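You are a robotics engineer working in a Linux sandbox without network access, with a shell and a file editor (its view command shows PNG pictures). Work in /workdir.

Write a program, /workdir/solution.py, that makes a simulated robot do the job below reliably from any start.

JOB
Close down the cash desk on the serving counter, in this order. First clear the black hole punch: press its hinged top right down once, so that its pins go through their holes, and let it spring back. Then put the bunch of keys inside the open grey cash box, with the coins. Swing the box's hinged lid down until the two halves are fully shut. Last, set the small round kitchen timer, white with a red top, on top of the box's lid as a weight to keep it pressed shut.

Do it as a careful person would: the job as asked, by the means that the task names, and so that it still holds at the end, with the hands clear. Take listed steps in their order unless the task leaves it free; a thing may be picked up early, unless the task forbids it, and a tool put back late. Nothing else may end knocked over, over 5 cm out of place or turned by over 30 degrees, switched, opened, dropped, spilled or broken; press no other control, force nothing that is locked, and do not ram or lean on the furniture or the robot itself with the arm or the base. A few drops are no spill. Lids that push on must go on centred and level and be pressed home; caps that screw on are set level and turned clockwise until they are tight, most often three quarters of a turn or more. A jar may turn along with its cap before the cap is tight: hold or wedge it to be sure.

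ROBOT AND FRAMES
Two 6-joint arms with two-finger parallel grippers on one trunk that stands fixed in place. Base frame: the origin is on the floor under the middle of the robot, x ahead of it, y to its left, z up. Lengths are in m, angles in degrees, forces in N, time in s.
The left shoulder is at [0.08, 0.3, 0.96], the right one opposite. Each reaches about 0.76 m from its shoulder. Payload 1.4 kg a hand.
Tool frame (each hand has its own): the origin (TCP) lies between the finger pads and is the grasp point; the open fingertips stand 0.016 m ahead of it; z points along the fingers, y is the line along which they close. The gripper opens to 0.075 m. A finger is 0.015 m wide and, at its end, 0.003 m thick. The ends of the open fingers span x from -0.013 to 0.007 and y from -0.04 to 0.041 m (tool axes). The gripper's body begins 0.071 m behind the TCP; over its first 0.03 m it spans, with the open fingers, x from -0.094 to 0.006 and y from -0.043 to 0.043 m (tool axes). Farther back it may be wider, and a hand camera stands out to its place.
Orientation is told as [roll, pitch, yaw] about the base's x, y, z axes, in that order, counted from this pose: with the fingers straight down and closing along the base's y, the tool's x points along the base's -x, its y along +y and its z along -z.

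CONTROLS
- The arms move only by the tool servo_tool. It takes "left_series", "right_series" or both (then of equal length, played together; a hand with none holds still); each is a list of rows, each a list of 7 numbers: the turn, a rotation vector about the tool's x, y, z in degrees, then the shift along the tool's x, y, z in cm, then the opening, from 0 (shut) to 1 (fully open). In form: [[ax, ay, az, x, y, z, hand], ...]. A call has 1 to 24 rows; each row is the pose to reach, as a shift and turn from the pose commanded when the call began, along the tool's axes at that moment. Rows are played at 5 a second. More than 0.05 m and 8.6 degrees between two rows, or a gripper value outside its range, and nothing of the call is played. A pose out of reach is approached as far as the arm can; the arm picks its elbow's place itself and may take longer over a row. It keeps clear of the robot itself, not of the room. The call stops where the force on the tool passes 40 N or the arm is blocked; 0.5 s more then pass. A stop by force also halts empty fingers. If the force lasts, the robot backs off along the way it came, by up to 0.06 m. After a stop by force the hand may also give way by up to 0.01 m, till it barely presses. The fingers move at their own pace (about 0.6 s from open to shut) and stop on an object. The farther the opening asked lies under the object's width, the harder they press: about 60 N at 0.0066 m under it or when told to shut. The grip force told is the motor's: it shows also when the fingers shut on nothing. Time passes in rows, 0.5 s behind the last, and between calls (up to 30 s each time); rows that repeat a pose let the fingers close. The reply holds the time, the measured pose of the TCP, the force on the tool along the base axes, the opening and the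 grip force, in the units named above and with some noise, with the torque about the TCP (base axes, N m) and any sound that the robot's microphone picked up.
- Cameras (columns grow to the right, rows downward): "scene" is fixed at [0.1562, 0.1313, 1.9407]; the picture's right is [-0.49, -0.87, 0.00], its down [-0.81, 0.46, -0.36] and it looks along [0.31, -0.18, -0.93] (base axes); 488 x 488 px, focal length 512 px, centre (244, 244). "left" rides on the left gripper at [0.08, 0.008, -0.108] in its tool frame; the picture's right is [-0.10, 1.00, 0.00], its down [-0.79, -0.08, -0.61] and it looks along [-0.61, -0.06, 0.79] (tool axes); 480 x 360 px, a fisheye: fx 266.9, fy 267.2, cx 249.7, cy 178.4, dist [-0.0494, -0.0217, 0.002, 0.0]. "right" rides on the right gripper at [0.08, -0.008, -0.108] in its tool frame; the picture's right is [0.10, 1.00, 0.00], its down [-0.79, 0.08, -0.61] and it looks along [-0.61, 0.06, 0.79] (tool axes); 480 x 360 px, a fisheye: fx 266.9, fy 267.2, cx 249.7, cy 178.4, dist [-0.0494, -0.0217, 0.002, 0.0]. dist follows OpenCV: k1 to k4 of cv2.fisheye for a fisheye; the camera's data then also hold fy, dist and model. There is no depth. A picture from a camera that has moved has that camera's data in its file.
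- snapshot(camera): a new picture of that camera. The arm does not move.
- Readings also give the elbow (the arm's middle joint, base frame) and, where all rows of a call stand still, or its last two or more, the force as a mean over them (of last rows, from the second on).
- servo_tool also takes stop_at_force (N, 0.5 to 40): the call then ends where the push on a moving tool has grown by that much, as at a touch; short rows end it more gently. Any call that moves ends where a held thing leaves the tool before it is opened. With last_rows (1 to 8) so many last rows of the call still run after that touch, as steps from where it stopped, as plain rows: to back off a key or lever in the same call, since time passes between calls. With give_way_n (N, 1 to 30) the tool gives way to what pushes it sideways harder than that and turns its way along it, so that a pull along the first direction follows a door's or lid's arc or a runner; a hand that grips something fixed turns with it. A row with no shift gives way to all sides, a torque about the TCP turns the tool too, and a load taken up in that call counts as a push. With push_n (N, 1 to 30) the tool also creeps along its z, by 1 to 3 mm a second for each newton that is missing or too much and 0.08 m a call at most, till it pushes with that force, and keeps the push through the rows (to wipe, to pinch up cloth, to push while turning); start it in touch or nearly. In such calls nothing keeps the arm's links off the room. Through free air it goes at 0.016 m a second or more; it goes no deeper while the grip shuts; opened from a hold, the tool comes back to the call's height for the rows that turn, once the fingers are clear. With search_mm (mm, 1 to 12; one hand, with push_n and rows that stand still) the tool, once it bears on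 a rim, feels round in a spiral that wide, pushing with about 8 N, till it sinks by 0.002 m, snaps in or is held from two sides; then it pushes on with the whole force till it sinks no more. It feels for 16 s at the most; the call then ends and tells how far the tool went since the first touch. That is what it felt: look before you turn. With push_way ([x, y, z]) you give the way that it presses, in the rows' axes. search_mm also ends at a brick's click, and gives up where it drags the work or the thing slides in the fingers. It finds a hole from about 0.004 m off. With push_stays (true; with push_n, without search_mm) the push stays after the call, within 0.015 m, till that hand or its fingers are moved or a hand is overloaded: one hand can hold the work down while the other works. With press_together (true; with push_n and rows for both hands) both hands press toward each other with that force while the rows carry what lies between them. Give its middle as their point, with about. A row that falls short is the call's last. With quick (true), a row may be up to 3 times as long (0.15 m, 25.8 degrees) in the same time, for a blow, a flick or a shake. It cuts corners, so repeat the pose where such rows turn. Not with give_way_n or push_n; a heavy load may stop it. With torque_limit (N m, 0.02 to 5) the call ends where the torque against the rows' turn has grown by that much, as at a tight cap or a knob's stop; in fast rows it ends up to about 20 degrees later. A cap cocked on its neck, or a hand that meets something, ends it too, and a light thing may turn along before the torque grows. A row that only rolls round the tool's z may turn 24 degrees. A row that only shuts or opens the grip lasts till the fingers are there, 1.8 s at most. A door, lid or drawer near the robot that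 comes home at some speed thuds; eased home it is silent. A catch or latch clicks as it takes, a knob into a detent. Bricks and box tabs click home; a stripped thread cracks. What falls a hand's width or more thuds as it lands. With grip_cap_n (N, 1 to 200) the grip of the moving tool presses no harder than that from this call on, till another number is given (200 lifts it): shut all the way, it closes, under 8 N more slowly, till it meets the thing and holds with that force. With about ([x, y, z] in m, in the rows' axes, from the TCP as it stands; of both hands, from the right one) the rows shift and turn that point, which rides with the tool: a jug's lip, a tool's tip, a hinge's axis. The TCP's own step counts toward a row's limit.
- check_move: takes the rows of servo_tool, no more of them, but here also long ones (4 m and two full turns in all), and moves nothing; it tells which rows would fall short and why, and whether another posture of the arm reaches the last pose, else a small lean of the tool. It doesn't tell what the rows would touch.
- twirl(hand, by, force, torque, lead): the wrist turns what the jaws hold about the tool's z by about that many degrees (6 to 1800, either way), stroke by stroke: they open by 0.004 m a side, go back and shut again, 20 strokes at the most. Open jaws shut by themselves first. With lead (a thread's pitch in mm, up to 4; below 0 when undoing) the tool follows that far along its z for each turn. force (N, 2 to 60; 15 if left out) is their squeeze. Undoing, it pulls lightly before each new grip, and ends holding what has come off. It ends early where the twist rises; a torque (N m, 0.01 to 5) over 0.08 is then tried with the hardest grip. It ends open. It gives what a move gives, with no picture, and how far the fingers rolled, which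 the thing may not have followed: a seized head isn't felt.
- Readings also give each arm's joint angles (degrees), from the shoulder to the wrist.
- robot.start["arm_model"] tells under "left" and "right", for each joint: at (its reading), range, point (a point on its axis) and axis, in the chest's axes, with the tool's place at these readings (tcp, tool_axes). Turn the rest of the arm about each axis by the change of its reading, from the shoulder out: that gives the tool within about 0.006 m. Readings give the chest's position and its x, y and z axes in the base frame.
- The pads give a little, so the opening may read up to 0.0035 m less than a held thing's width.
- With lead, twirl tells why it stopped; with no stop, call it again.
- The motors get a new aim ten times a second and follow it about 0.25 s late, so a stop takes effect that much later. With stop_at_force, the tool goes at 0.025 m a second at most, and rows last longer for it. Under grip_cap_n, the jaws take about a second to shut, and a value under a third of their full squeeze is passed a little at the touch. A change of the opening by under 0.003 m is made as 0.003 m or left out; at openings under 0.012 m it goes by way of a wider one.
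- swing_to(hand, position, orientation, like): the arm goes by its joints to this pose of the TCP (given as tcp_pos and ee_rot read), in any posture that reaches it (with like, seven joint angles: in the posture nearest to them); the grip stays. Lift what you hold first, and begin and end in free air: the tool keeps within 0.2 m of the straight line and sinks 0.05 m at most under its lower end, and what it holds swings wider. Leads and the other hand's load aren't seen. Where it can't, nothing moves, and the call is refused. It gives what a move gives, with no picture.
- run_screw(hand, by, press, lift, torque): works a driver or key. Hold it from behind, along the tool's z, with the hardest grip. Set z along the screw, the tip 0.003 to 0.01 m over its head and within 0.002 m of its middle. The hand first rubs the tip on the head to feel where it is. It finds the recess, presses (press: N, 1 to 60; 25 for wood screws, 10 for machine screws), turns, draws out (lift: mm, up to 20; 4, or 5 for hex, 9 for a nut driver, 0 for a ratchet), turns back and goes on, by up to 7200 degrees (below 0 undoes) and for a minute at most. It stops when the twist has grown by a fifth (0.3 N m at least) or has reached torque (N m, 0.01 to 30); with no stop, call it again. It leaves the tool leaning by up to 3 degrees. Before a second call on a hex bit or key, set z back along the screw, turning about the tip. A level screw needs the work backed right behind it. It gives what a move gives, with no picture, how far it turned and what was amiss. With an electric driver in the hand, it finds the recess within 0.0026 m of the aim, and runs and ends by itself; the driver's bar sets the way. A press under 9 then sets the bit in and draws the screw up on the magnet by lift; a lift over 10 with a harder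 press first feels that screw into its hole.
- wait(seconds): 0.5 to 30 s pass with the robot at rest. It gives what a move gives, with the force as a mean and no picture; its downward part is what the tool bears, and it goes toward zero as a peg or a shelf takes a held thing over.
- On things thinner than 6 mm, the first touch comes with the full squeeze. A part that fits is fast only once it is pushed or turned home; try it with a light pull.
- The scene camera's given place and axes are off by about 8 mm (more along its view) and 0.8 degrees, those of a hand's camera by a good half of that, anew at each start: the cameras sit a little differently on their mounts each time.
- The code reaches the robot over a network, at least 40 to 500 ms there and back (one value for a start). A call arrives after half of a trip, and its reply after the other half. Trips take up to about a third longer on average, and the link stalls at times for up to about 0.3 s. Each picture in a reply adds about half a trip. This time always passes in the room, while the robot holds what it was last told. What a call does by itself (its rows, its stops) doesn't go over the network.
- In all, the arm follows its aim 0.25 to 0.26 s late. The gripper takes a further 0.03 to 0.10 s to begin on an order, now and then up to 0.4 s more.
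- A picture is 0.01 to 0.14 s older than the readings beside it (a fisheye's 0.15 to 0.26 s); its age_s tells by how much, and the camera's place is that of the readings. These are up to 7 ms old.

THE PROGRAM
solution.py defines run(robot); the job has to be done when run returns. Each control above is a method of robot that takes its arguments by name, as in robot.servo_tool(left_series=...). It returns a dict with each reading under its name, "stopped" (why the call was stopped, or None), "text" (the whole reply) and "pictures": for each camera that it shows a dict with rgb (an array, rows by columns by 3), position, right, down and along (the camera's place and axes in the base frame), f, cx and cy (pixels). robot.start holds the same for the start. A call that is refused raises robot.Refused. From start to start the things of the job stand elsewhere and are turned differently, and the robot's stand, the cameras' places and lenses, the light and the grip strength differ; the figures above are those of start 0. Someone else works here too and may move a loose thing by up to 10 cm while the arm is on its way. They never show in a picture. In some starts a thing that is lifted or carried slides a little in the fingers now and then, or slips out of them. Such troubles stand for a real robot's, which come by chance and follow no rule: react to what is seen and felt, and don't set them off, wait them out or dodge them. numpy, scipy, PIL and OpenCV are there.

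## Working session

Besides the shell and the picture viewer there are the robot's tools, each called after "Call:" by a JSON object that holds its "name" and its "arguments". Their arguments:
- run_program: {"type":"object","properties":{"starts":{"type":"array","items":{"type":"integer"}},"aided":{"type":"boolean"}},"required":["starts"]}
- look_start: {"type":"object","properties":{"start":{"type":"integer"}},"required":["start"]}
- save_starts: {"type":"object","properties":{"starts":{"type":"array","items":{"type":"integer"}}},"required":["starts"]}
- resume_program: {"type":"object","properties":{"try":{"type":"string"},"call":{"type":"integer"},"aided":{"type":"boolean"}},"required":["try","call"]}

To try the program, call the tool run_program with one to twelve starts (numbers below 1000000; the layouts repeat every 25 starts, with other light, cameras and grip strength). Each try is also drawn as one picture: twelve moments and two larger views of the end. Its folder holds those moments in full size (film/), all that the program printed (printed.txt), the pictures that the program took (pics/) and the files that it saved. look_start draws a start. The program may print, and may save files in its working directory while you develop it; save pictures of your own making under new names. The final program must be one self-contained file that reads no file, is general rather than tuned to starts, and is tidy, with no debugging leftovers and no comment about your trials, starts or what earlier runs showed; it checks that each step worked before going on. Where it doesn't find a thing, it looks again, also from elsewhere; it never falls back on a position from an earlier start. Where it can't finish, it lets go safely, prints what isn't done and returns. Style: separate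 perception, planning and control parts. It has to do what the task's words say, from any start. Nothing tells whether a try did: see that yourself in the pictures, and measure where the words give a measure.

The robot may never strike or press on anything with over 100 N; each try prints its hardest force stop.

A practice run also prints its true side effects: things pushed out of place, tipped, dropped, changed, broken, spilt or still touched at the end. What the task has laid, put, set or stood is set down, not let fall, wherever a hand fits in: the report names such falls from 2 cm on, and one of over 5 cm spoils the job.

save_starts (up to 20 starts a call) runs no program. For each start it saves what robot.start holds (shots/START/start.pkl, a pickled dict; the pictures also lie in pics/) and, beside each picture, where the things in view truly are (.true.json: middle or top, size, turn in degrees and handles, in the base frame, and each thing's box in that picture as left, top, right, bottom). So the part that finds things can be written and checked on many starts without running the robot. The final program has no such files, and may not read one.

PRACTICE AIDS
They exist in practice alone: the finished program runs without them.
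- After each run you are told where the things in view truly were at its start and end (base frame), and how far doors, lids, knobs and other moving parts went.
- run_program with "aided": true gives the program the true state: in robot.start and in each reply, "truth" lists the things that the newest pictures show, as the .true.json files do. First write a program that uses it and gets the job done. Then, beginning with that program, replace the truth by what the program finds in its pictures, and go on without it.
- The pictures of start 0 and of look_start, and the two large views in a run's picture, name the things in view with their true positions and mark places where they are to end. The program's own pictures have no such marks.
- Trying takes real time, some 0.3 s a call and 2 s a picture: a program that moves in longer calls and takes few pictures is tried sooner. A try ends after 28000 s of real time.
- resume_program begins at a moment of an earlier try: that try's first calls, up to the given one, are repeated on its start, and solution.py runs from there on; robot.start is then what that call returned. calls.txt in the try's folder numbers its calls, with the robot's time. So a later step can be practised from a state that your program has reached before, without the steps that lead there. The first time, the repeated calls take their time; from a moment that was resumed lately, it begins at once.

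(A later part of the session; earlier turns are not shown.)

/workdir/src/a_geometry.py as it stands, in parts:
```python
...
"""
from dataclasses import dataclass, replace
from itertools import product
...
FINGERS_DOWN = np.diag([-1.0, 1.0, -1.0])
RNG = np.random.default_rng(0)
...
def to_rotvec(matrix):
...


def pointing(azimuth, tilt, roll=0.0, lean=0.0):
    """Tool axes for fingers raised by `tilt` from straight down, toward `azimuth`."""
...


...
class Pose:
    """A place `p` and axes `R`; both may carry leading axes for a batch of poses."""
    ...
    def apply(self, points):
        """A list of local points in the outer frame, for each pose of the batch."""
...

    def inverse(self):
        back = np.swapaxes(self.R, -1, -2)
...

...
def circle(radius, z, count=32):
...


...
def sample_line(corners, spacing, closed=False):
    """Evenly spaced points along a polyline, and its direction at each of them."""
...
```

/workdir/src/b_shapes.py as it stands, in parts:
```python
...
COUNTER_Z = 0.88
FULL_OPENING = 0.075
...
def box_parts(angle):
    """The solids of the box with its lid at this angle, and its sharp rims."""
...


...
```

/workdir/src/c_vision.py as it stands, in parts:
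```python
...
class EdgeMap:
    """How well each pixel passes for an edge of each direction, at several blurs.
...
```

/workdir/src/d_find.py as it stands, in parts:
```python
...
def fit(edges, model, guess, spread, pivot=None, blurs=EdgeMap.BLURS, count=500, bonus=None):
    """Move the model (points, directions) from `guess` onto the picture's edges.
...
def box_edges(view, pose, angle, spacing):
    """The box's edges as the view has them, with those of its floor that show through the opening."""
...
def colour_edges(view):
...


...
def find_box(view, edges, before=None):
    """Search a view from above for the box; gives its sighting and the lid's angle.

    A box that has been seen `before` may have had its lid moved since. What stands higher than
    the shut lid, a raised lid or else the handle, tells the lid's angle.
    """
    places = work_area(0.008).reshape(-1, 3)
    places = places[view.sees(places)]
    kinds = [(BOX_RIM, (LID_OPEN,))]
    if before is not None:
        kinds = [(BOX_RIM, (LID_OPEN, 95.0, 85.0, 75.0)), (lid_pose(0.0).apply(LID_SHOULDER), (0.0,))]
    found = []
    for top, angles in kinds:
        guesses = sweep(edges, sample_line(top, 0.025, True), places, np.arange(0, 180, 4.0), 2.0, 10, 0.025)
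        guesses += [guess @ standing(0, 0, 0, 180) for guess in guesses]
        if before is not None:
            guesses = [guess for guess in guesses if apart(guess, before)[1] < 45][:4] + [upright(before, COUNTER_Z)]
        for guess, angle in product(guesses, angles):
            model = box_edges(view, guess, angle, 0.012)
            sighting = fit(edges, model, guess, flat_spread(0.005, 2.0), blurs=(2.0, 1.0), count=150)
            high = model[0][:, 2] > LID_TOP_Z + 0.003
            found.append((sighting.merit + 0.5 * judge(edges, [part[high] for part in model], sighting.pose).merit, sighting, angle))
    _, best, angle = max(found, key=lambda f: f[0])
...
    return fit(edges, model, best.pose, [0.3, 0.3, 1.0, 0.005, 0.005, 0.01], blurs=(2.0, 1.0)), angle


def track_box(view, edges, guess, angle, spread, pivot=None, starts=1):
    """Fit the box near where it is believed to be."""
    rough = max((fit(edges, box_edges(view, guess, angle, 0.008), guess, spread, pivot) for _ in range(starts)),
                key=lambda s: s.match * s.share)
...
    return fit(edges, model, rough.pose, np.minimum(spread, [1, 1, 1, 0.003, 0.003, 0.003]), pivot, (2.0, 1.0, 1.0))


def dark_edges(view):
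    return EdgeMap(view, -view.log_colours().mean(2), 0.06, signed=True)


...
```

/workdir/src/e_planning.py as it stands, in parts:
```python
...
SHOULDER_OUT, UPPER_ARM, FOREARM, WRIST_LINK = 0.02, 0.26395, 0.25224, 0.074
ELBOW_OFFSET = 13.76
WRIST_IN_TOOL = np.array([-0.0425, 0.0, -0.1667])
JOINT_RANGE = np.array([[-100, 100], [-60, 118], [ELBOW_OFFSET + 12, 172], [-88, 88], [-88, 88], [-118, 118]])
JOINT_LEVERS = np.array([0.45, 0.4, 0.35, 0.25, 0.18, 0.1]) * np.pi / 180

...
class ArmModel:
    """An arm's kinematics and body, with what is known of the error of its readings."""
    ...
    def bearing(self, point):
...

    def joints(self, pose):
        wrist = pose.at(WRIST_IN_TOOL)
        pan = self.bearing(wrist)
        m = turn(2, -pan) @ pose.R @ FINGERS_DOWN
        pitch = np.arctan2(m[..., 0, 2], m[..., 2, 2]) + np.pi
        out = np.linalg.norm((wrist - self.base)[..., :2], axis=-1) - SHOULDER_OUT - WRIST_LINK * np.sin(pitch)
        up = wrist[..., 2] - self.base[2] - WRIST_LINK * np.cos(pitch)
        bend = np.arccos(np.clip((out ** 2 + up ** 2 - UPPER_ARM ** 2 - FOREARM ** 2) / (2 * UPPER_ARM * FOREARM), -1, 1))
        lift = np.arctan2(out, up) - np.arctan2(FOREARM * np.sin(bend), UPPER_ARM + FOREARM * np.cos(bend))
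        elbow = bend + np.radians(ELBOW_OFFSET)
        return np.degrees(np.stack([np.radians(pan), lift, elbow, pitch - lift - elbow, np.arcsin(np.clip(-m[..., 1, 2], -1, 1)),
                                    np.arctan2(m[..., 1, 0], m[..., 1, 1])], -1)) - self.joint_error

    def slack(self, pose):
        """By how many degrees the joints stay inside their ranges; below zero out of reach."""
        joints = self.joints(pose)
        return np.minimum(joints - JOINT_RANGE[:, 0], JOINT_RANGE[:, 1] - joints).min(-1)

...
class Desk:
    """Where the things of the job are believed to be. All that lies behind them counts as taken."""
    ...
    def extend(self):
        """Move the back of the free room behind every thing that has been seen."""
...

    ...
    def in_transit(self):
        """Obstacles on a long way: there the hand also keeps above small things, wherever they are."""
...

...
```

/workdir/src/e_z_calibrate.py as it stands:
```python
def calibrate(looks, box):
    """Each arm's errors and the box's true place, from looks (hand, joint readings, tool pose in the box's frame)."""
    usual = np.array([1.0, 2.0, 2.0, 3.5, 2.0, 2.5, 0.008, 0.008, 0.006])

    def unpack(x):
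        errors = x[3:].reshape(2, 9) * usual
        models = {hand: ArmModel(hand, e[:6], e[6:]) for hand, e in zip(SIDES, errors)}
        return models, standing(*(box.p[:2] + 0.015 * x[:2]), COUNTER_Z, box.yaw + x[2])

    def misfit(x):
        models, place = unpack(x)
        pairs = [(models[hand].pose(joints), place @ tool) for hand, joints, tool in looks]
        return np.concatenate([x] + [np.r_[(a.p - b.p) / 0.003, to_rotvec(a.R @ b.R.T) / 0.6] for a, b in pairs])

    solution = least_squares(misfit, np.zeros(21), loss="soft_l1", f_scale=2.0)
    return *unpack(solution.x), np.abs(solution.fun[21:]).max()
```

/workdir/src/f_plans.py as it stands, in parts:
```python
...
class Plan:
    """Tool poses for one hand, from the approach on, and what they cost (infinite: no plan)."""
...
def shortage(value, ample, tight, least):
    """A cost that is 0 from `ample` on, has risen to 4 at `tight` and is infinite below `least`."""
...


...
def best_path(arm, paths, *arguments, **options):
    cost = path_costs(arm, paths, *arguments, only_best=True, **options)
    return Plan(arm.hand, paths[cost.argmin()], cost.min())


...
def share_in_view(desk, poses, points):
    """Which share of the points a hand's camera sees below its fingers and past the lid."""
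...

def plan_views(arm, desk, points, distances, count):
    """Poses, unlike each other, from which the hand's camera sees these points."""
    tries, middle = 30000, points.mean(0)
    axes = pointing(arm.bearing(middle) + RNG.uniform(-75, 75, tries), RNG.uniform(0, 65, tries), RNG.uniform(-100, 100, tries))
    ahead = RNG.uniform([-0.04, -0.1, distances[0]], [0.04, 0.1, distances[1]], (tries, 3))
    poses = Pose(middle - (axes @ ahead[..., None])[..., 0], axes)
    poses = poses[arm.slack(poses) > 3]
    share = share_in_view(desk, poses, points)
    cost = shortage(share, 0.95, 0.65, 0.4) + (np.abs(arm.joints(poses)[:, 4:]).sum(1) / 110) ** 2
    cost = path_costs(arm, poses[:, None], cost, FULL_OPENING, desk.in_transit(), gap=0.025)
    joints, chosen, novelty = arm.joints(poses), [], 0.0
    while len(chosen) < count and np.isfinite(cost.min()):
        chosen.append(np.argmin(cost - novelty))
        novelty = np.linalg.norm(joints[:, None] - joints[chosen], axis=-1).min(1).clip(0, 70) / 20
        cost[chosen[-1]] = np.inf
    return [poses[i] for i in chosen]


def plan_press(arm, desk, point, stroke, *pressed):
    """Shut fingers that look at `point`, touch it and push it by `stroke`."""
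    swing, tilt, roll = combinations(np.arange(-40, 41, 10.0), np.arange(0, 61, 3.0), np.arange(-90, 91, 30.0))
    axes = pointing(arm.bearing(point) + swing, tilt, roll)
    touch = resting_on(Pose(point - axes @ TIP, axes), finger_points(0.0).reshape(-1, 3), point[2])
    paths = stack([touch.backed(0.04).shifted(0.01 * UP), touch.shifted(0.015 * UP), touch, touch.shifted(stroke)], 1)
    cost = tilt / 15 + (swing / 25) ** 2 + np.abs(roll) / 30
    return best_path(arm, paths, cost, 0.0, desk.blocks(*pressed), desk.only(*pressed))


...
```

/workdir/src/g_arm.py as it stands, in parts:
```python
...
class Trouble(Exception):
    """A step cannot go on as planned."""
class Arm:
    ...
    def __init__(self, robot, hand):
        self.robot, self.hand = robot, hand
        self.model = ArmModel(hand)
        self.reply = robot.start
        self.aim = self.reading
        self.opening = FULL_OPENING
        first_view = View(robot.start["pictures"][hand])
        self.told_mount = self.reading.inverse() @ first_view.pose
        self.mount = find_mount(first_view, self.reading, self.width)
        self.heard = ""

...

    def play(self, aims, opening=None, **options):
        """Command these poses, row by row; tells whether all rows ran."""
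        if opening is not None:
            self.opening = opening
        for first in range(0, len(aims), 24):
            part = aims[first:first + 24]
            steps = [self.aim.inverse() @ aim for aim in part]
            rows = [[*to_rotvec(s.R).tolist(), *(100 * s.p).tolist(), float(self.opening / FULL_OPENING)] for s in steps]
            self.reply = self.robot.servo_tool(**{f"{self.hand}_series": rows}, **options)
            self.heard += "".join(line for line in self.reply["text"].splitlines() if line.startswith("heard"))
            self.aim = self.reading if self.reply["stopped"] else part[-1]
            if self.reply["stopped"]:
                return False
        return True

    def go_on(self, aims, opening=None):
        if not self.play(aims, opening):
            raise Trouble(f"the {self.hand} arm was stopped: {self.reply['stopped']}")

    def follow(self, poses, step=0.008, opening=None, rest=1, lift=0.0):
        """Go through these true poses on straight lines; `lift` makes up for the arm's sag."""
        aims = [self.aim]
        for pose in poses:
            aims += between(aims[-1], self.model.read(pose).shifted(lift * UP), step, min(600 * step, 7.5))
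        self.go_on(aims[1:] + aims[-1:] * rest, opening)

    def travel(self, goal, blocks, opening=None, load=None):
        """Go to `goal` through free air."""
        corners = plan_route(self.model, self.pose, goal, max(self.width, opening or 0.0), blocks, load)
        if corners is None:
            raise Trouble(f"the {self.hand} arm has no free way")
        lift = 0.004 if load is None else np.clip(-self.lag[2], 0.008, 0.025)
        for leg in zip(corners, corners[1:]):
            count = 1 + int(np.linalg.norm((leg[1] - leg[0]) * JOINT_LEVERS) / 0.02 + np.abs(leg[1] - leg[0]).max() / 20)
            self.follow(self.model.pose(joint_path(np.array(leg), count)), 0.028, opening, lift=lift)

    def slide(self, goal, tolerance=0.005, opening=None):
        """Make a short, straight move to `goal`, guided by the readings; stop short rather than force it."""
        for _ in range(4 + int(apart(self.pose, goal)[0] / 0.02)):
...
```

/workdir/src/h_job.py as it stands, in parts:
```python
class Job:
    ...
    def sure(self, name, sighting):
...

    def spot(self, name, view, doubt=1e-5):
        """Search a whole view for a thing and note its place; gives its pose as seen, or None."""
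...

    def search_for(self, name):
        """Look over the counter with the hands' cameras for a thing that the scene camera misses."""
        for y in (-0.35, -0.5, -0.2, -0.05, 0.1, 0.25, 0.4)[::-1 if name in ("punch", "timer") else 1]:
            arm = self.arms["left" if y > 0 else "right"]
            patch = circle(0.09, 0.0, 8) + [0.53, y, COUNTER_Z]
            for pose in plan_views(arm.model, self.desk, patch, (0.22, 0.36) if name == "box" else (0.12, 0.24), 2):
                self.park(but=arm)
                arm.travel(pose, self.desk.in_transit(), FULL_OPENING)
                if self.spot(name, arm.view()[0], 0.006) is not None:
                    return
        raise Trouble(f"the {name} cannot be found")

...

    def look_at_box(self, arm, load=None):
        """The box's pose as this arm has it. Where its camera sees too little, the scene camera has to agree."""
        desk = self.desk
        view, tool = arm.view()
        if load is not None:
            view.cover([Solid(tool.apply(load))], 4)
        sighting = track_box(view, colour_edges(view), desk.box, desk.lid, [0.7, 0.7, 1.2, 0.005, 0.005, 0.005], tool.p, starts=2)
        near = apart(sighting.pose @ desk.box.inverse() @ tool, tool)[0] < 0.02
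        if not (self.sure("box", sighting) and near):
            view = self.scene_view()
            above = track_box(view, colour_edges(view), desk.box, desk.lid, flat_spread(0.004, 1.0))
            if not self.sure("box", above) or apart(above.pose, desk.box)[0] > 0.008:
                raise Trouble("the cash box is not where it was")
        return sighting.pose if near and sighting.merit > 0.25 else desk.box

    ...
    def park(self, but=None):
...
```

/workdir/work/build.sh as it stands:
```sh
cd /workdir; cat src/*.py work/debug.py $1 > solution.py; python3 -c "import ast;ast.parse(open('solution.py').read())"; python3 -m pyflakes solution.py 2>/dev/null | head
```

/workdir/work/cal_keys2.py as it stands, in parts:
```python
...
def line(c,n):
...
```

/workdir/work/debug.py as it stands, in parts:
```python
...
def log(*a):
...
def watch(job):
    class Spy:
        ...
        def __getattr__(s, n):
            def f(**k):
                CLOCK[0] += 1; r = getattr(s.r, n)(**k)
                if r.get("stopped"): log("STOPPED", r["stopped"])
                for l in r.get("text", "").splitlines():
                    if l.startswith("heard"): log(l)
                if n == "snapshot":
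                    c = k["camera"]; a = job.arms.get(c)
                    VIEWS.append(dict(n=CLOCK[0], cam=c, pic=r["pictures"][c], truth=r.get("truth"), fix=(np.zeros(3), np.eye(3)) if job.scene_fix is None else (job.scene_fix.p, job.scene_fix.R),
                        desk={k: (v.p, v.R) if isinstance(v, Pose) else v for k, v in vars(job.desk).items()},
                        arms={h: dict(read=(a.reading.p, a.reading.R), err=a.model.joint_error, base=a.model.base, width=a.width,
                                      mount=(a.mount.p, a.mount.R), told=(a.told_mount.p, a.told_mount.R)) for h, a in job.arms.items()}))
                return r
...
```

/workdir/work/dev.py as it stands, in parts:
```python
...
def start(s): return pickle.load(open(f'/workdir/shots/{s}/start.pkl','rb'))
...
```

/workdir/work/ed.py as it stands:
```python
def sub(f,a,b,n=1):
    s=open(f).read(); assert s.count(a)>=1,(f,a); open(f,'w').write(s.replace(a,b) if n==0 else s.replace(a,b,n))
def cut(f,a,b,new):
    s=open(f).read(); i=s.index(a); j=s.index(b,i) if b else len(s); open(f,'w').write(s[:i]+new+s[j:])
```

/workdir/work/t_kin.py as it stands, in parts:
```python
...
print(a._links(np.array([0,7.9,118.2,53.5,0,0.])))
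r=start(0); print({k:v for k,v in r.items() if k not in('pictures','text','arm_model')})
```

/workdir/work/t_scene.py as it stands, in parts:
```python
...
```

```bash
cd /workdir/work; python3 - <<'E'
from ed import *
from dev import *
S=start(0); print([j['range'] for j in S['arm_model']['right']['joints']] if 'joints' in S['arm_model']['right'] else S['arm_model']['right'])
p='../src/e_planning.py'
sub(p,'''JOINT_RANGE = np.array([[-100, 100], [-60, 118], [ELBOW_OFFSET + 12, 172], [-88, 88], [-88, 88], [-118, 118]])
''','''LEAST_BEND = 9.0
JOINT_LIMITS = np.array([[-102, 102], [-62, 120], [ELBOW_OFFSET + LEAST_BEND, 174], [-88, 88], [-88, 88], [-118, 118]])
# Plans keep off the limits, so that there is room left to correct the arm's sag.
JOINT_RANGE = JOINT_LIMITS + np.outer([2, 2, 9, 2, 2, 2], [1, -1]) * [[1, 1], [1, 1], [1, 0.2], [1, 1], [1, 1], [1, 1]]
''')
sub(p,'''JOINT_RANGE = JOINT_LIMITS + np.outer([2, 2, 9, 2, 2, 2], [1, -1]) * [[1, 1], [1, 1], [1, 0.2], [1, 1], [1, 1], [1, 1]]''',
 '''JOINT_RANGE = JOINT_LIMITS + np.c_[[2, 2, 9, 2, 2, 2], np.full(6, -2)]''')
sub(p,'''        bend = np.arccos(np.clip((out ** 2 + up ** 2 - UPPER_ARM ** 2 - FOREARM ** 2) / (2 * UPPER_ARM * FOREARM), -1, 1))
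''','''        stretch = (out ** 2 + up ** 2 - UPPER_ARM ** 2 - FOREARM ** 2) / (2 * UPPER_ARM * FOREARM)
        bend = np.arccos(np.clip(stretch, -1, np.cos(np.radians(LEAST_BEND))))
''')
sub(p,'''    def slack(self, pose):''','''    def within_limits(self, pose):
        """The pose itself, or the one that the arm can take in its stead."""
        return self.pose(self.joints(pose).clip(*JOINT_LIMITS.T))

    def slack(self, pose):''')
p='../src/e_z_calibrate.py'
cut(p,'    solution = least','','''    solution = least_squares(misfit, np.zeros(21), loss="soft_l1", f_scale=2.0)
    solution = least_squares(misfit, solution.x, loss="cauchy", f_scale=2.5)
    return *unpack(solution.x), np.abs(solution.fun[21:]).reshape(-1, 6).max(1) < 4.5
''')
sub(p,'''"""Each arm's errors and the box's true place, from looks (hand, joint readings, tool pose in the box's frame)."""''',
 '''"""Each arm's errors, the box's true place and which of the looks agree with these.

    A look holds a hand, its joint readings and its tool's pose in the box's frame.
    """''')
p='../src/d_find.py'
cut(p,'def track_box(','def dark_edges','''def track_box(view, edges, guess, angle, spread, pivot=None):
    """Fit the box near where it is believed to be. Its edges lie close together, so several searches compete."""
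    model = box_edges(view, guess, angle, 0.01)
    searches = [(1.0, EdgeMap.BLURS)] + [(share, (4.0, 4.0, 2.0, 1.0)) for share in (1.0, 0.7, 0.7, 0.5)]
    rough = max((fit(edges, model, guess, share * np.array(spread), pivot, blurs, 300) for share, blurs in searches),
                key=lambda s: s.match * s.share)
    model = box_edges(view, rough.pose, angle, 0.006)
    return fit(edges, model, rough.pose, np.minimum(spread, [1, 1, 1, 0.003, 0.003, 0.003]), pivot, (2.0, 1.0, 1.0))


''')
p='../src/f_plans.py'
cut(p,'def plan_views(','def plan_press','''def plan_view(arm, desk, points, distances, earlier=()):
    """A pose from which the hand's camera sees these points, unlike the `earlier` ones; or None."""
    tries, middle = 20000, points.mean(0)
    axes = pointing(arm.bearing(middle) + RNG.uniform(-75, 75, tries), RNG.uniform(0, 65, tries), RNG.uniform(-100, 100, tries))
    ahead = RNG.uniform([-0.04, -0.1, distances[0]], [0.04, 0.1, distances[1]], (tries, 3))
    poses = Pose(middle - (axes @ ahead[..., None])[..., 0], axes)
    poses = poses[arm.slack(poses) > 3]
    joints = arm.joints(poses)
    novelty = np.min([np.linalg.norm(joints - arm.joints(pose), axis=1) for pose in earlier] + [np.full(len(joints), 70)], axis=0)
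    cost = shortage(share_in_view(desk, poses, points), 0.95, 0.65, 0.4) + (np.abs(joints[:, 4:]).sum(1) / 110) ** 2 + (70 - novelty) / 20
    plan = best_path(arm, poses[:, None], cost, FULL_OPENING, desk.in_transit(), gap=0.025)
    return None if plan.poses is None else plan.poses[0]


''')
sub(p,'''    return Plan(arm.hand, paths[cost.argmin()], cost.min())''','''    return Plan(arm.hand, paths[cost.argmin()], cost.min()) if np.isfinite(cost).any() else Plan()''')
p='../src/h_job.py'
cut(p,'    def search_for(','    def look_at_box','''    def views_of(self, arm, points, distances, count):
        """Take the hand to places from which it sees these points, one after the other, and give each view."""
        earlier = []
        while len(earlier) < count:
            pose = plan_view(arm.model, self.desk, points, distances, earlier)
            if pose is None:
                return
            self.park(but=arm)
            arm.travel(pose, self.desk.in_transit(), FULL_OPENING)
            earlier.append(pose)
            yield arm.view()

    def search_for(self, name):
        """Look over the counter with the hands' cameras for a thing that the scene camera misses."""
        for y in (-0.35, -0.5, -0.2, -0.05, 0.1, 0.25, 0.4)[::-1 if name in ("punch", "timer") else 1]:
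            patch = circle(0.09, 0.0, 8) + [0.53, y, COUNTER_Z]
            distances = (0.22, 0.36) if name == "box" else (0.12, 0.24)
            for view, _ in self.views_of(self.arms["left" if y > 0 else "right"], patch, distances, 2):
                if self.spot(name, view, 0.006) is not None:
                    return
        raise Trouble(f"the {name} cannot be found")

    def calibrate(self):
        """Look at the box from several sides with each hand, and learn how the arms misread their poses."""
        desk, looks = self.desk, []
        rims = np.vstack([sample_line(rim, 0.04, True)[0] for rim in box_parts(desk.lid)[1][:2]])
        box = desk.box
        desk.doubt = 0.015
        for hand, arm in self.arms.items():
            first, good = len(looks), 0
            for view, tool in self.views_of(arm, desk.box.apply(rims), (0.08, 0.22), 7):
                seen = track_box(view, colour_edges(view), box, desk.lid, [2.5] * 3 + [0.012] * 3, tool.p)
                if self.sure("box", seen):
                    looks.append((hand, arm.model.joints(tool), seen.pose.inverse() @ tool))
                    models, box, agree = calibrate(looks, desk.box)
                    arm.model, good = models[hand], agree[first:].sum()
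                    log("  cal", hand, agree, 1000 * box.p[:2], models[hand].joint_error)
                if good >= 3:
                    break
            if good < 2:
                raise Trouble(f"the {hand} camera does not find the box where it was")
        for hand, arm in self.arms.items():
            arm.model = models[hand]
        correction = box @ desk.box.inverse()
        if self.scene_fix is not None:
            self.scene_fix = correction @ self.scene_fix
        self.desk = Desk(box, desk.lid, *(None if pose is None else correction @ pose for pose in (desk.punch, desk.timer, desk.keys)))
        self.desk.extend()

''')
sub(p,', tool.p, starts=2)',', tool.p)')
p='../src/g_arm.py'
cut(p,'    def play(','    def go_on','''    def play(self, aims, opening=None, **options):
        """Command these poses, row by row; tells whether all rows ran."""
        if opening is not None:
            self.opening = opening
        for first in range(0, len(aims), 24):
            part = [ArmModel(self.hand).within_limits(aim) for aim in aims[first:first + 24]]
            steps = [self.aim.inverse() @ aim for aim in part]
            rows = [[*to_rotvec(s.R).tolist(), *(100 * s.p).tolist(), float(self.opening / FULL_OPENING)] for s in steps]
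            self.reply = self.robot.servo_tool(**{f"{self.hand}_series": rows}, **options)
            self.heard += "".join(line for line in self.reply["text"].splitlines() if line.startswith("heard"))
            if self.reply["stopped"] or "out of reach" in self.reply["text"]:
                self.aim, self.aim_known = self.reading, False
                return False
            self.aim = part[-1]
        return True

    def renew_aim(self):
        """After a stop the robot's own aim is known only roughly: tell it one outright."""
        aim = ArmModel(self.hand).within_limits(self.aim)
        angles = Rotation.from_matrix(aim.R @ FINGERS_DOWN).as_euler("xyz", degrees=True)
        self.reply = self.robot.swing_to(hand=self.hand, position=aim.p.tolist(), orientation=angles.tolist(),
                                         like=self.reply[f"{self.hand}_joint angles"])
        self.aim, self.aim_known = aim, True

''')
sub(p,'''        self.aim = self.reading
        self.opening''','''        self.aim, self.aim_known = self.reading, True
        self.opening''')
sub(p,'''was stopped: {self.reply['stopped']}")''','''was stopped: {self.reply['stopped'] or 'out of reach'}")''')
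sub(p,'''0.028, opening, lift=lift)
''','''0.028, opening, lift=lift)
        if not self.aim_known:
            self.renew_aim()
''')
sub('debug.py','''if l.startswith("heard"): log(l)''','''if l.startswith("heard") or "reach" in l or "short" in l: log(l)''')
E
cat t_plan.py | tail -12; export OMP_NUM_THREADS=1; (python3 t_plan.py kptl 0 1 2 3 4 5 6 7 8 9 10 11 12 > o1.txt 2>&1 &  python3 t_plan.py kptl 13 14 15 16 17 18 19 20 21 22 23 24 > o2.txt 2>&1; wait); cat o1.txt o2.txt
```

```text
{'at': [0.2, 7.85, 0.0, 118.22, 53.28, 90.32, -0.27], 'range': [[-148.0, 173.0], [-88.0, 118.0], [0.0, 0.0], [2.0, 175.0], [-88.0, 88.0], [2.0, 178.0], [-118.0, 118.0]], 'point': [[0.06, -0.3, -0.0409], [0.08, -0.2999, 0.0], [0.08, -0.2999, 0.0], [0.1161, -0.2998, 0.2615], [0.3494, -0.2989, 0.1658], [0.3898, -0.2988, 0.0922], [0.3507, -0.2992, 0.0565]], 'axis': [[0.0, 0.0, 1.0], [-0.0036, 1.0, 0.0], [0.0, 0.0, 0.0], [-0.0036, 1.0, 0.0], [-0.0036, 1.0, 0.0], [-0.9999, -0.0036, -0.0113], [0.0114, -0.0055, -0.9999]], 'slides': [False, False, False, False, False, False, False], 'tcp': [0.3082, -0.3002, -0.075], 'tool_axes': [[-0.9999, -0.0083, -0.0113], [-0.0082, 1.0, -0.0056], [0.0114, -0.0055, -0.9999]]}
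        d.lid=0
        for p in [cheapest(plan_timer_grasp(a,d) for a in A.values())]:
            a=A.get(p.hand)
            if np.isfinite(p.cost):
                q=plan_timer_drop(a,d,p.poses[2].inverse()@d.timer)
                o+=f' | timer {a.hand[0]} {p.cost:.1f} t{tilt(p.poses[2]):.0f} h{1000*(p.poses[2].p[2]-.88):.0f} {1000*d.box.inverse().at(q.poses[1].p)[:2]}'
        d.lid=105
    if 'l' in sys.argv[1]:
        p=cheapest(plan_lid_swing(a,d) for a in A.values()); q=A[p.hand].joints(p.poses)
        o+=f' | lid {p.hand[0]} {p.cost:.1f} n{len(q)} {q[1,3:]} {q[-3,3:]}'
        d.lid=0; p=cheapest(plan_lid_press(a,d) for a in A.values()); o+=f' press {p.hand[0]} {p.cost:.1f} t{tilt(p.poses[2]):.0f}'; d.lid=105
    print(o,f'{time.time()-t:.0f}s',flush=True)
 0 yaw  -93 | punch l 1.0 t15 | keys 0.7 t20 tw32 ln0 drop 0.0 t20 [ 24. -22.] | timer l 3.5 t48 h25 [  0. -42.] | lid r 6.0 n17 [-2. 67. 18.] [-38.  66.  93.] press r 1.4 t21 3s
 1 yaw -125 | punch l 0.8 t12 | keys 1.0 t14 tw30 ln10 drop 0.1 t14 [35. 12.] | timer l 0.7 t38 h25 [  0. -42.] | lid r 4.2 n17 [26. 59. 37.] [-6. 38. 91.] press r 1.0 t15 3s
 2 yaw  101 | punch l 1.4 t21 | keys 5.2 t22 tw21 ln-10 drop 0.2 t22 [-48.   4.] | timer l 5.8 t50 h35 [10. 42.] | lid l 4.1 n17 [-30. -31.  -5.] [-34. -49.  66.] press r 2.6 t39 3s
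 3 yaw -176 | punch l 1.2 t18 | keys 2.1 t18 tw35 ln-15 drop 0.0 t18 [18.  9.] | timer r 1.0 t40 h25 [  0. -42.] | lid r 4.2 n17 [44. -6. -6.] [ 50. -55.   7.] press r 1.4 t21 3s
 4 yaw  -96 | punch l 1.0 t15 | keys 0.9 t20 tw32 ln0 drop 1.0 t23 [ 7. 12.] | timer r 1.0 t38 h25 [  0. -42.] | lid r 10.7 n17 [ 0. 64.  1.] [-37.  67.  93.] press r 1.4 t21 3s
 5 yaw    7 | punch l 1.0 t15 | keys 0.6 t20 tw32 ln0 drop 0.1 t20 [-1.  3.] | timer r 2.0 t48 h30 [  0. -42.] | lid r 4.0 n17 [ 50. -13. -29.] [ 44.  54. -13.] press r 1.4 t21 5s
 6 yaw    4 | punch l 1.4 t21 | keys 1.3 t30 tw32 ln0 drop 0.1 t30 [-3.  4.] | timer l 7.4 t50 h35 [-30.  42.] | lid r 3.9 n17 [ 53. -14. -29.] [ 42.  53. -17.] press r 2.0 t30 3s
 7 yaw   20 | punch l 1.4 t21 | keys 0.9 t21 tw34 ln-5 drop 0.3 t21 [-67. -23.] | timer l 7.5 t52 h35 [-20.  42.] | lid r 3.7 n17 [  1. -24.  -9.] [-26.  16. -69.] press r 2.4 t36 3s
 8 yaw  174 | punch l 1.0 t15 | keys 0.6 t20 tw32 ln0 drop 0.0 t20 [25.  4.] | timer r 1.3 t48 h30 [ -0. -42.] | lid r 6.3 n17 [-22.  -5.  -1.] [-52. -22.  57.] press r 2.2 t33 3s
 9 yaw   62 | punch l 1.4 t21 | keys 1.0 t30 tw32 ln0 drop 0.0 t30 [-29.   6.] | timer l 6.0 t48 h25 [-0. 42.] | lid r 3.3 n17 [-20.  31.   5.] [-34.  54. -50.] press r 3.6 t39 3s
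10 yaw -169 | punch l 0.8 t12 | keys 0.5 t11 tw33 ln-5 drop 0.3 t11 [ 37. -17.] | timer l 0.9 t38 h25 [  0. -42.] | lid r 7.2 n17 [7. 8. 3.] [-23.  -4.  74.] press r 1.4 t21 4s
11 yaw   61 | punch l 1.4 t21 | keys 0.9 t20 tw32 ln0 drop 0.3 t20 [-72.  11.] | timer r 2.9 t50 h35 [  0. -42.] | lid r 3.3 n17 [-18.  32.   5.] [-35.  55. -49.] press r 3.0 t42 3s
12 yaw   43 | punch l 1.2 t18 | keys 0.6 t20 tw32 ln0 drop 0.1 t20 [ 2. -6.] | timer r 0.6 t35 h25 [  0. -42.] | lid r 3.7 n17 [14. 38. 17.] [ -6.  53. -46.] press r 1.8 t27 3s
13 yaw  -86 | punch l 1.0 t15 | keys 0.6 t20 tw32 ln0 drop 0.0 t20 [-8. 14.] | timer r 0.9 t35 h25 [  0. -42.] | lid l 6.6 n17 [  1. -51.  -9.] [-51. -37. -96.] press r 1.1 t15 3s
14 yaw   96 | punch l 1.0 t15 | keys 2.9 t18 tw29 ln15 drop 0.1 t18 [-0. 10.] | timer r 1.1 t38 h25 [  0. -42.] | lid l 4.9 n17 [ 10. -45. -21.] [ 21. -57.  40.] press r 2.4 t36 5s
15 yaw   85 | punch l 1.2 t18 | keys 2.6 t20 tw32 ln0 drop 1.0 t23 [23.  7.] | timer r 0.8 t40 h25 [  0. -42.] | lid r 9.1 n17 [29. 60. 54.] [ 17.  59. -23.] press r 2.4 t36 5s
16 yaw  -94 | punch l 1.0 t15 | keys 0.6 t20 tw32 ln0 drop 0.0 t20 [ 24. -22.] | timer l 7.2 t50 h25 [-10. -42.] | lid r 8.0 n17 [ 3. 65.  1.] [-38.  65.  92.] press r 1.4 t21 3s
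17 yaw    4 | punch l 1.0 t15 | keys 0.7 t20 tw32 ln0 drop 0.3 t20 [-24.   5.] | timer r 1.8 t48 h30 [-10. -42.] | lid r 3.8 n17 [ 48. -15. -30.] [ 42.  54. -13.] press r 1.8 t27 4s
18 yaw   10 | punch l 1.0 t15 | keys 0.7 t20 tw32 ln0 drop 0.1 t20 [-3.  7.] | timer r 1.7 t48 h30 [  0. -42.] | lid r 3.7 n17 [ 46. -16. -31.] [ 45.  55. -10.] press r 1.6 t24 3s
19 yaw -176 | punch l 1.0 t15 | keys 0.6 t20 tw32 ln0 drop 0.0 t20 [ 27. -12.] | timer r 1.3 t48 h30 [  0. -42.] | lid r 5.5 n17 [3. 6. 2.] [-24. -21.  67.] press r 1.6 t24 2s
20 yaw -137 | punch l 0.8 t12 | keys 0.4 t11 tw33 ln-5 drop 0.0 t11 [25. -3.] | timer r 1.9 t35 h30 [ -0. -42.] | lid r 4.8 n17 [24. 61. 41.] [-7. 40. 93.] press r 1.0 t15 3s
21 yaw    8 | punch l 1.4 t21 | keys 1.3 t30 tw32 ln0 drop 0.3 t30 [-25.   3.] | timer l 3.8 t48 h30 [-0. 42.] | lid r 4.3 n17 [ 58. -13. -29.] [ 42.  53. -19.] press r 2.3 t33 3s
22 yaw  -86 | punch l 1.4 t21 | keys 1.4 t40 tw32 ln0 drop 0.0 t40 [-9. 10.] | timer r 0.8 t40 h25 [  0. -42.] | lid l 11.6 n17 [-21. -51.  21.] [-27.  -1. -90.] press r 1.6 t24 3s
23 yaw   17 | punch l 1.0 t15 | keys 0.7 t20 tw32 ln0 drop 0.1 t20 [-5.  8.] | timer r 2.0 t48 h30 [ -0. -42.] | lid r 4.0 n17 [ 45.  -3. -18.] [ 47.  54. -12.] press r 1.6 t24 3s
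24 yaw   21 | punch l 1.4 t21 | keys 1.3 t30 tw32 ln0 drop 0.0 t30 [17. 23.] | timer r 1.9 t48 h30 [-10. -42.] | lid r 3.8 n17 [  2. -25. -10.] [-26.  17. -69.] press r 2.2 t33 4s
```

```bash
cd /workdir/work; python3 - <<'E'
from ed import *
p='../src/e_planning.py'
sub(p,'''[[-102, 102], [-62, 120], [ELBOW_OFFSET + LEAST_BEND, 174], [-88, 88], [-88, 88], [-118, 118]]''','''[[-102, 102], [-62, 117], [ELBOW_OFFSET + LEAST_BEND, 174], [-87.5, 87.5], [-87.5, 87.5], [-117.5, 117.5]]''')
sub(p,'''np.c_[[2, 2, 9, 2, 2, 2], np.full(6, -2)]''','''np.c_[[1.5, 1.5, 9.0, 1.5, 1.5, 1.5], np.full(6, -1.5)]''')
p='../src/g_arm.py'
sub(p,'self.aim, self.aim_known = self.reading, True','self.aim, self.aim_known = self.reading, False')
cut(p,'    def renew_aim(','    def go_on','''    def renew_aim(self):
        """At first and after a stop, the robot's own aim is known only roughly: tell it one outright."""
        aim = ArmModel(self.hand).within_limits(self.aim)
        angles = Rotation.from_matrix(aim.R @ FINGERS_DOWN).as_euler("xyz", degrees=True)
        with suppress(self.robot.Refused):
            self.reply = self.robot.swing_to(hand=self.hand, position=aim.p.tolist(), orientation=angles.tolist(),
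                                             like=self.reply[f"{self.hand}_joint angles"])
            self.aim, self.aim_known = aim, True

''')
sub('../src/a_geometry.py','from dataclasses','from contextlib import suppress\nfrom dataclasses')
E
export OMP_NUM_THREADS=1; (python3 t_scene.py $(seq 0 19) > o1.txt 2>&1 &  python3 t_scene.py $(seq 20 39) > o2.txt 2>&1; wait); cat o1.txt o2.txt | cut -d'|' -f1-4
```

```text
 0 box 0.58 12 -0 | punch 0.46 5 | timer 0.76 3 | keys 0.35 2 
 1 box 0.56 26 2 | punch 0.41 3 | timer 0.68 1 | keys 0.26 490 
 2 box 0.59 18 0 | punch 0.41 4 | timer 0.70 2 | keys 0.45 2 
 3 box 0.51 21 -1 | punch 0.42 5 | timer 0.68 3 | keys 0.37 1 
 4 box 0.62 39 -0 | punch 0.43 3 | timer 0.72 3 | keys 0.50 2 
 5 box 0.54 21 0 | punch 0.48 1 | timer 0.61 1 | keys 0.42 2 
 6 box 0.58 14 0 | punch 0.56 4 | timer 0.51 1 | keys 0.42 4 
 7 box 0.56 27 0 | punch 0.43 2 | timer 0.63 1 | keys 0.42 1 
 8 box 0.60 16 -0 | punch 0.44 6 | timer 0.75 4 | keys 0.42 1 
 9 box 0.61 17 -0 | punch 0.42 4 | timer 0.72 3 | keys 0.39 4 
10 box 0.52 12 1 | punch 0.51 3 | timer 0.56 1 | keys 0.45 1 
11 box 0.58 21 0 | punch 0.52 4 | timer 0.64 2 | keys 0.38 4 
12 box 0.60 29 -0 | punch 0.42 5 | timer 0.71 4 | keys 0.50 4 
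13 box 0.62 24 -1 | punch 0.42 6 | timer 0.71 4 | keys 0.49 2 
14 box 0.61 26 -0 | punch 0.41 5 | timer 0.58 3 | keys 0.46 5 
15 box 0.64 25 1 | punch 0.49 4 | timer 0.67 4 | keys 0.45 4 
16 box 0.56 26 -1 | punch 0.45 6 | timer 0.68 4 | keys 0.33 3 
17 box 0.55 19 0 | punch 0.43 3 | timer 0.69 1 | keys 0.49 2 
18 box 0.55 6 1 | punch 0.48 5 | timer 0.60 3 | keys 0.48 3 
19 box 0.59 12 0 | punch 0.45 5 | timer 0.72 3 | keys 0.38 2 
20 box 0.52 21 -0 | punch 0.46 7 | timer 0.69 4 | keys 0.40 1 
21 box 0.54 6 1 | punch 0.47 5 | timer 0.64 2 | keys 0.47 2 
22 box 0.60 16 1 | punch 0.45 5 | timer 0.71 3 | keys 0.33 2 
23 box 0.50 13 0 | punch 0.43 6 | timer 0.54 3 | keys 0.45 3 
24 box 0.54 23 0 | punch 0.40 5 | timer 0.70 4 | keys 0.42 1 
25 box 0.62 20 -0 | punch 0.42 5 | timer 0.73 3 | keys 0.47 3 
26 box 0.57 17 0 | punch 0.46 2 | timer 0.69 2 | keys 0.21 537 
27 box 0.57 18 0 | punch 0.44 6 | timer 0.69 4 | keys 0.25 855 
28 box 0.52 27 -0 | punch 0.43 5 | timer 0.65 3 | keys 0.38 2 
29 box 0.57 24 -0 | punch 0.44 6 | timer 0.66 5 | keys 0.43 1 
30 box 0.57 28 -0 | punch 0.47 3 | timer 0.60 1 | keys 0.37 2 
31 box 0.53 20 1 | punch 0.43 4 | timer 0.55 3 | keys 0.36 2 
32 box 0.55 24 0 | punch 0.43 5 | timer 0.65 2 | keys 0.42 1 
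33 box 0.58 16 -0 | punch 0.48 6 | timer 0.62 4 | keys 0.36 2 
34 box 0.60 24 -1 | punch 0.45 7 | timer 0.69 4 | keys 0.36 4 
35 box 0.57 13 -0 | punch 0.52 3 | timer 0.58 2 | keys 0.45 3 
36 box 0.59 30 0 | punch 0.55 8 | timer 0.64 4 | keys 0.35 2 
37 box 0.58 27 1 | punch 0.42 4 | timer 0.69 2 | keys 0.49 2 
38 box 0.57 18 -0 | punch 0.46 7 | timer 0.64 4 | keys 0.51 3 
39 box 0.61 22 1 | punch 0.52 4 | timer 0.57 4 | keys 0.52 4 
```

```bash
cd /workdir/work; python3 - <<'E'
from ed import *
sub('../src/d_find.py','''    model = box_edges(view, best.pose, angle, 0.006)
    return fit(edges, model, best.pose, [0.3, 0.3, 1.0, 0.005, 0.005, 0.01], blurs=(2.0, 1.0)), angle''','''    return track_box(view, edges, best.pose, angle, [0.3, 0.3, 1.0, 0.005, 0.005, 0.01]), angle''')
E
sh build.sh; sed -n '/STEP clear_punch/,/STEP swing/p' ../runs/014_start0/log.txt | cut -c1-150; grep -v sink ../runs/014_start0/log.txt | sed -n '/STEP swing/,$p'
```

```text
[19]   STEP clear_punch
[19]   plan punch left cost 0.8 [-5.  31.3 71.6 63.3 -1.4 -0.6]
[24]   see punch [507.8 259.3 885.2] -0.7 match 0.60 share 1.00
[26]     sink below -14.9 lag -5.2 force 1.2 [-0.9 -0.6]
[27]     sink below -6.7 lag -4.4 force 8.6 [-0.   0.4]
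[28]     sink below -2.7 lag 0.7 force 8.4 [ 0.1 -0.3]
[29]     sink below 0.1 lag 7.0 force 7.3 [1.  0.2]
[30]     sink below 5.5 lag 10.6 force 9.3 [ 1.  -0.2]
[31]     sink below 8.9 lag 16.3 force 9.0 [-0.  -0.3]
[32]     sink below 13.9 lag 20.4 force 10.6 [-0.4  0.2]
[33]     sink below 18.6 lag 24.7 force 12.0 [-1.1 -0.3]
[34] heard: thud
[34]     sink below 21.2 lag 31.2 force 15.8 [-1.8 -0.3]
[36]   STEP stow_keys
[36]   plan keys right cost 0.3 [  3.1  27.2  88.2  56.1  -9.8 -71.8]
[41]   see keys [ 466.5 -289.2  878.6] 84.6 match 0.51 share 1.00
[44]   see keys [ 466.8 -292.1  877.7] 84.7 match 0.52 share 0.92
[47]     sink below -11.7 lag 5.9 force 1.2 [ 0.4 -0.5]
[48]     sink below -7.1 lag 6.4 force 2.1 [-0.4 -0.3]
[49]     sink below -6.6 lag 10.9 force 6.2 [-0.6 -0.3]
[50]     sink below -4.8 lag 14.2 force 7.2 [-1.  -0.5]
[52]   grip 0.0146
[53]   TROUBLE the fingers have not got the right hold
[57]   see box [497.9 -50.5 880. ] -93.3 match 0.58 share 1.00
[57]   lid 105
[57]   see timer [484.1 131.8 880. ] 0.0 match 0.77 share 1.00
[57]   see keys [ 467.1 -286.6  880. ] 81.3 match 0.38 share 1.00
[57]   see punch [517.3 259.1 880. ] -1.4 match 0.47 share 1.00
[57]   plan keys right cost 0.3 [  2.9  26.8  88.7  55.9  -9.7 -71.5]
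[60]   see keys [ 463.3 -289.2  880. ] 82.2 match 0.53 share 1.00
[63]   see keys [ 463.6 -291.2  878.9] 82.6 match 0.51 share 0.97
[65]     sink below -11.2 lag 5.9 force 3.7 [ 0.7 -0.5]
[66]     sink below -6.9 lag 6.5 force 2.2 [ 1.  -0.3]
[67]     sink below -3.3 lag 7.9 force 5.2 [0.2 0.2]
[68]     sink below -2.7 lag 12.3 force 7.6 [ 0.1 -0.1]
[70]   grip 0.0076
[75]   see box [494.  -48.1 885.2] -92.8 match 0.61 share 0.53
[80]     sink below -12.0 lag -6.4 force 3.1 [1. 1.]
[81]     sink below -8.9 lag -4.3 force 5.7 [-0.8 -0.2]
[82]     sink below -1.6 lag -6.7 force 7.4 [-0.   0.3]
[83]     sink below 1.8 lag -5.1 force 4.8 [-0.2 -0.4]
[84]     sink below 2.0 lag -0.1 force 10.9 [ 0.2 -0.5]
[85]     sink below 2.6 lag 4.4 force 7.7 [-0.1  0. ]
[86]     sink below 3.0 lag 9.1 force 7.9 [-0.1  0.7]
[86]   release 0.0076 [ 0.1 -0.7 -3. ]
[90]   see keys [490.4 -64.9 880.3] -177.8 match 0.47 share 1.00
[90]   STEP swing_lid
[90]   STEP swing_lid
[90]   plan box right cost 5.8 [-13.    4.5 135.7 -17.   77.4 110.3]
[93]   see box [517.2 -23.3 887. ] -101.6 match 0.53 share 0.71
[99]    lid [ 8.4 -8.2  5.1] 7.546 
[101]    lid [  4.8  -6.5 -11.2] 4.221 
[103]    lid [-0.6 -2.4 -8.5] 0.5745 
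[105] heard: click
[105]    lid [ 0.3 -0.2 -3.4] 3.937 heard: click
[110]   see box [495.2 -53.6 879.9] -93.6 match 0.54 share 1.00
[110]   lid 0
[110]   see timer [484.1 131.9 880. ] -0.0 match 0.76 share 1.00
[110]   see punch [517.3 259.1 880. ] -1.1 match 0.47 share 1.00
[110]   STEP latch_lid
[110]   STEP weight_lid
[110]   plan timer left cost 2.6 [-22.2  10.8 114.8   2.7   2.5   2.6]
[113]   see timer [482.4 130.9 882.3] -0.0 match 0.47 share 1.00
[116]   see timer [486.8 130.  884.9] 0.0 match 0.44 share 1.00
[120]   see timer [483.2 133.1 884.7] 0.0 match 0.51 share 0.83
[120]   miss [ 4.3  2.8 -1.4]
[122]   grip 0.0605
[125]   held [30.  -0.9 17. ] [1.9 2.5] 0.0605 [ -8.9   3.7 -22.7]
[125]   see timer [477.8 131.6 909.1] -0.0 match 0.57 share 0.55
[128]   see box [494.4 -49.  886.7] -92.1 match 0.53 share 0.54
[129]   held [35.7 -6.  12.4] [3.5 3.6] 0.0605 [-4.3  4.  -9.7]
[129]   see timer [ 439.   -48.1 1012. ] -0.2 match 0.37 share 0.77
[149]   see box [495.  -53.5 880.6] -93.4 match 0.53 share 1.00
[149]   lid 0
[149]   see timer [460.5 -48.4 964.5] 0.0 match 0.69 share 1.00
[149]   see punch [517.3 259.1 880. ] -1.3 match 0.47 share 1.00
```

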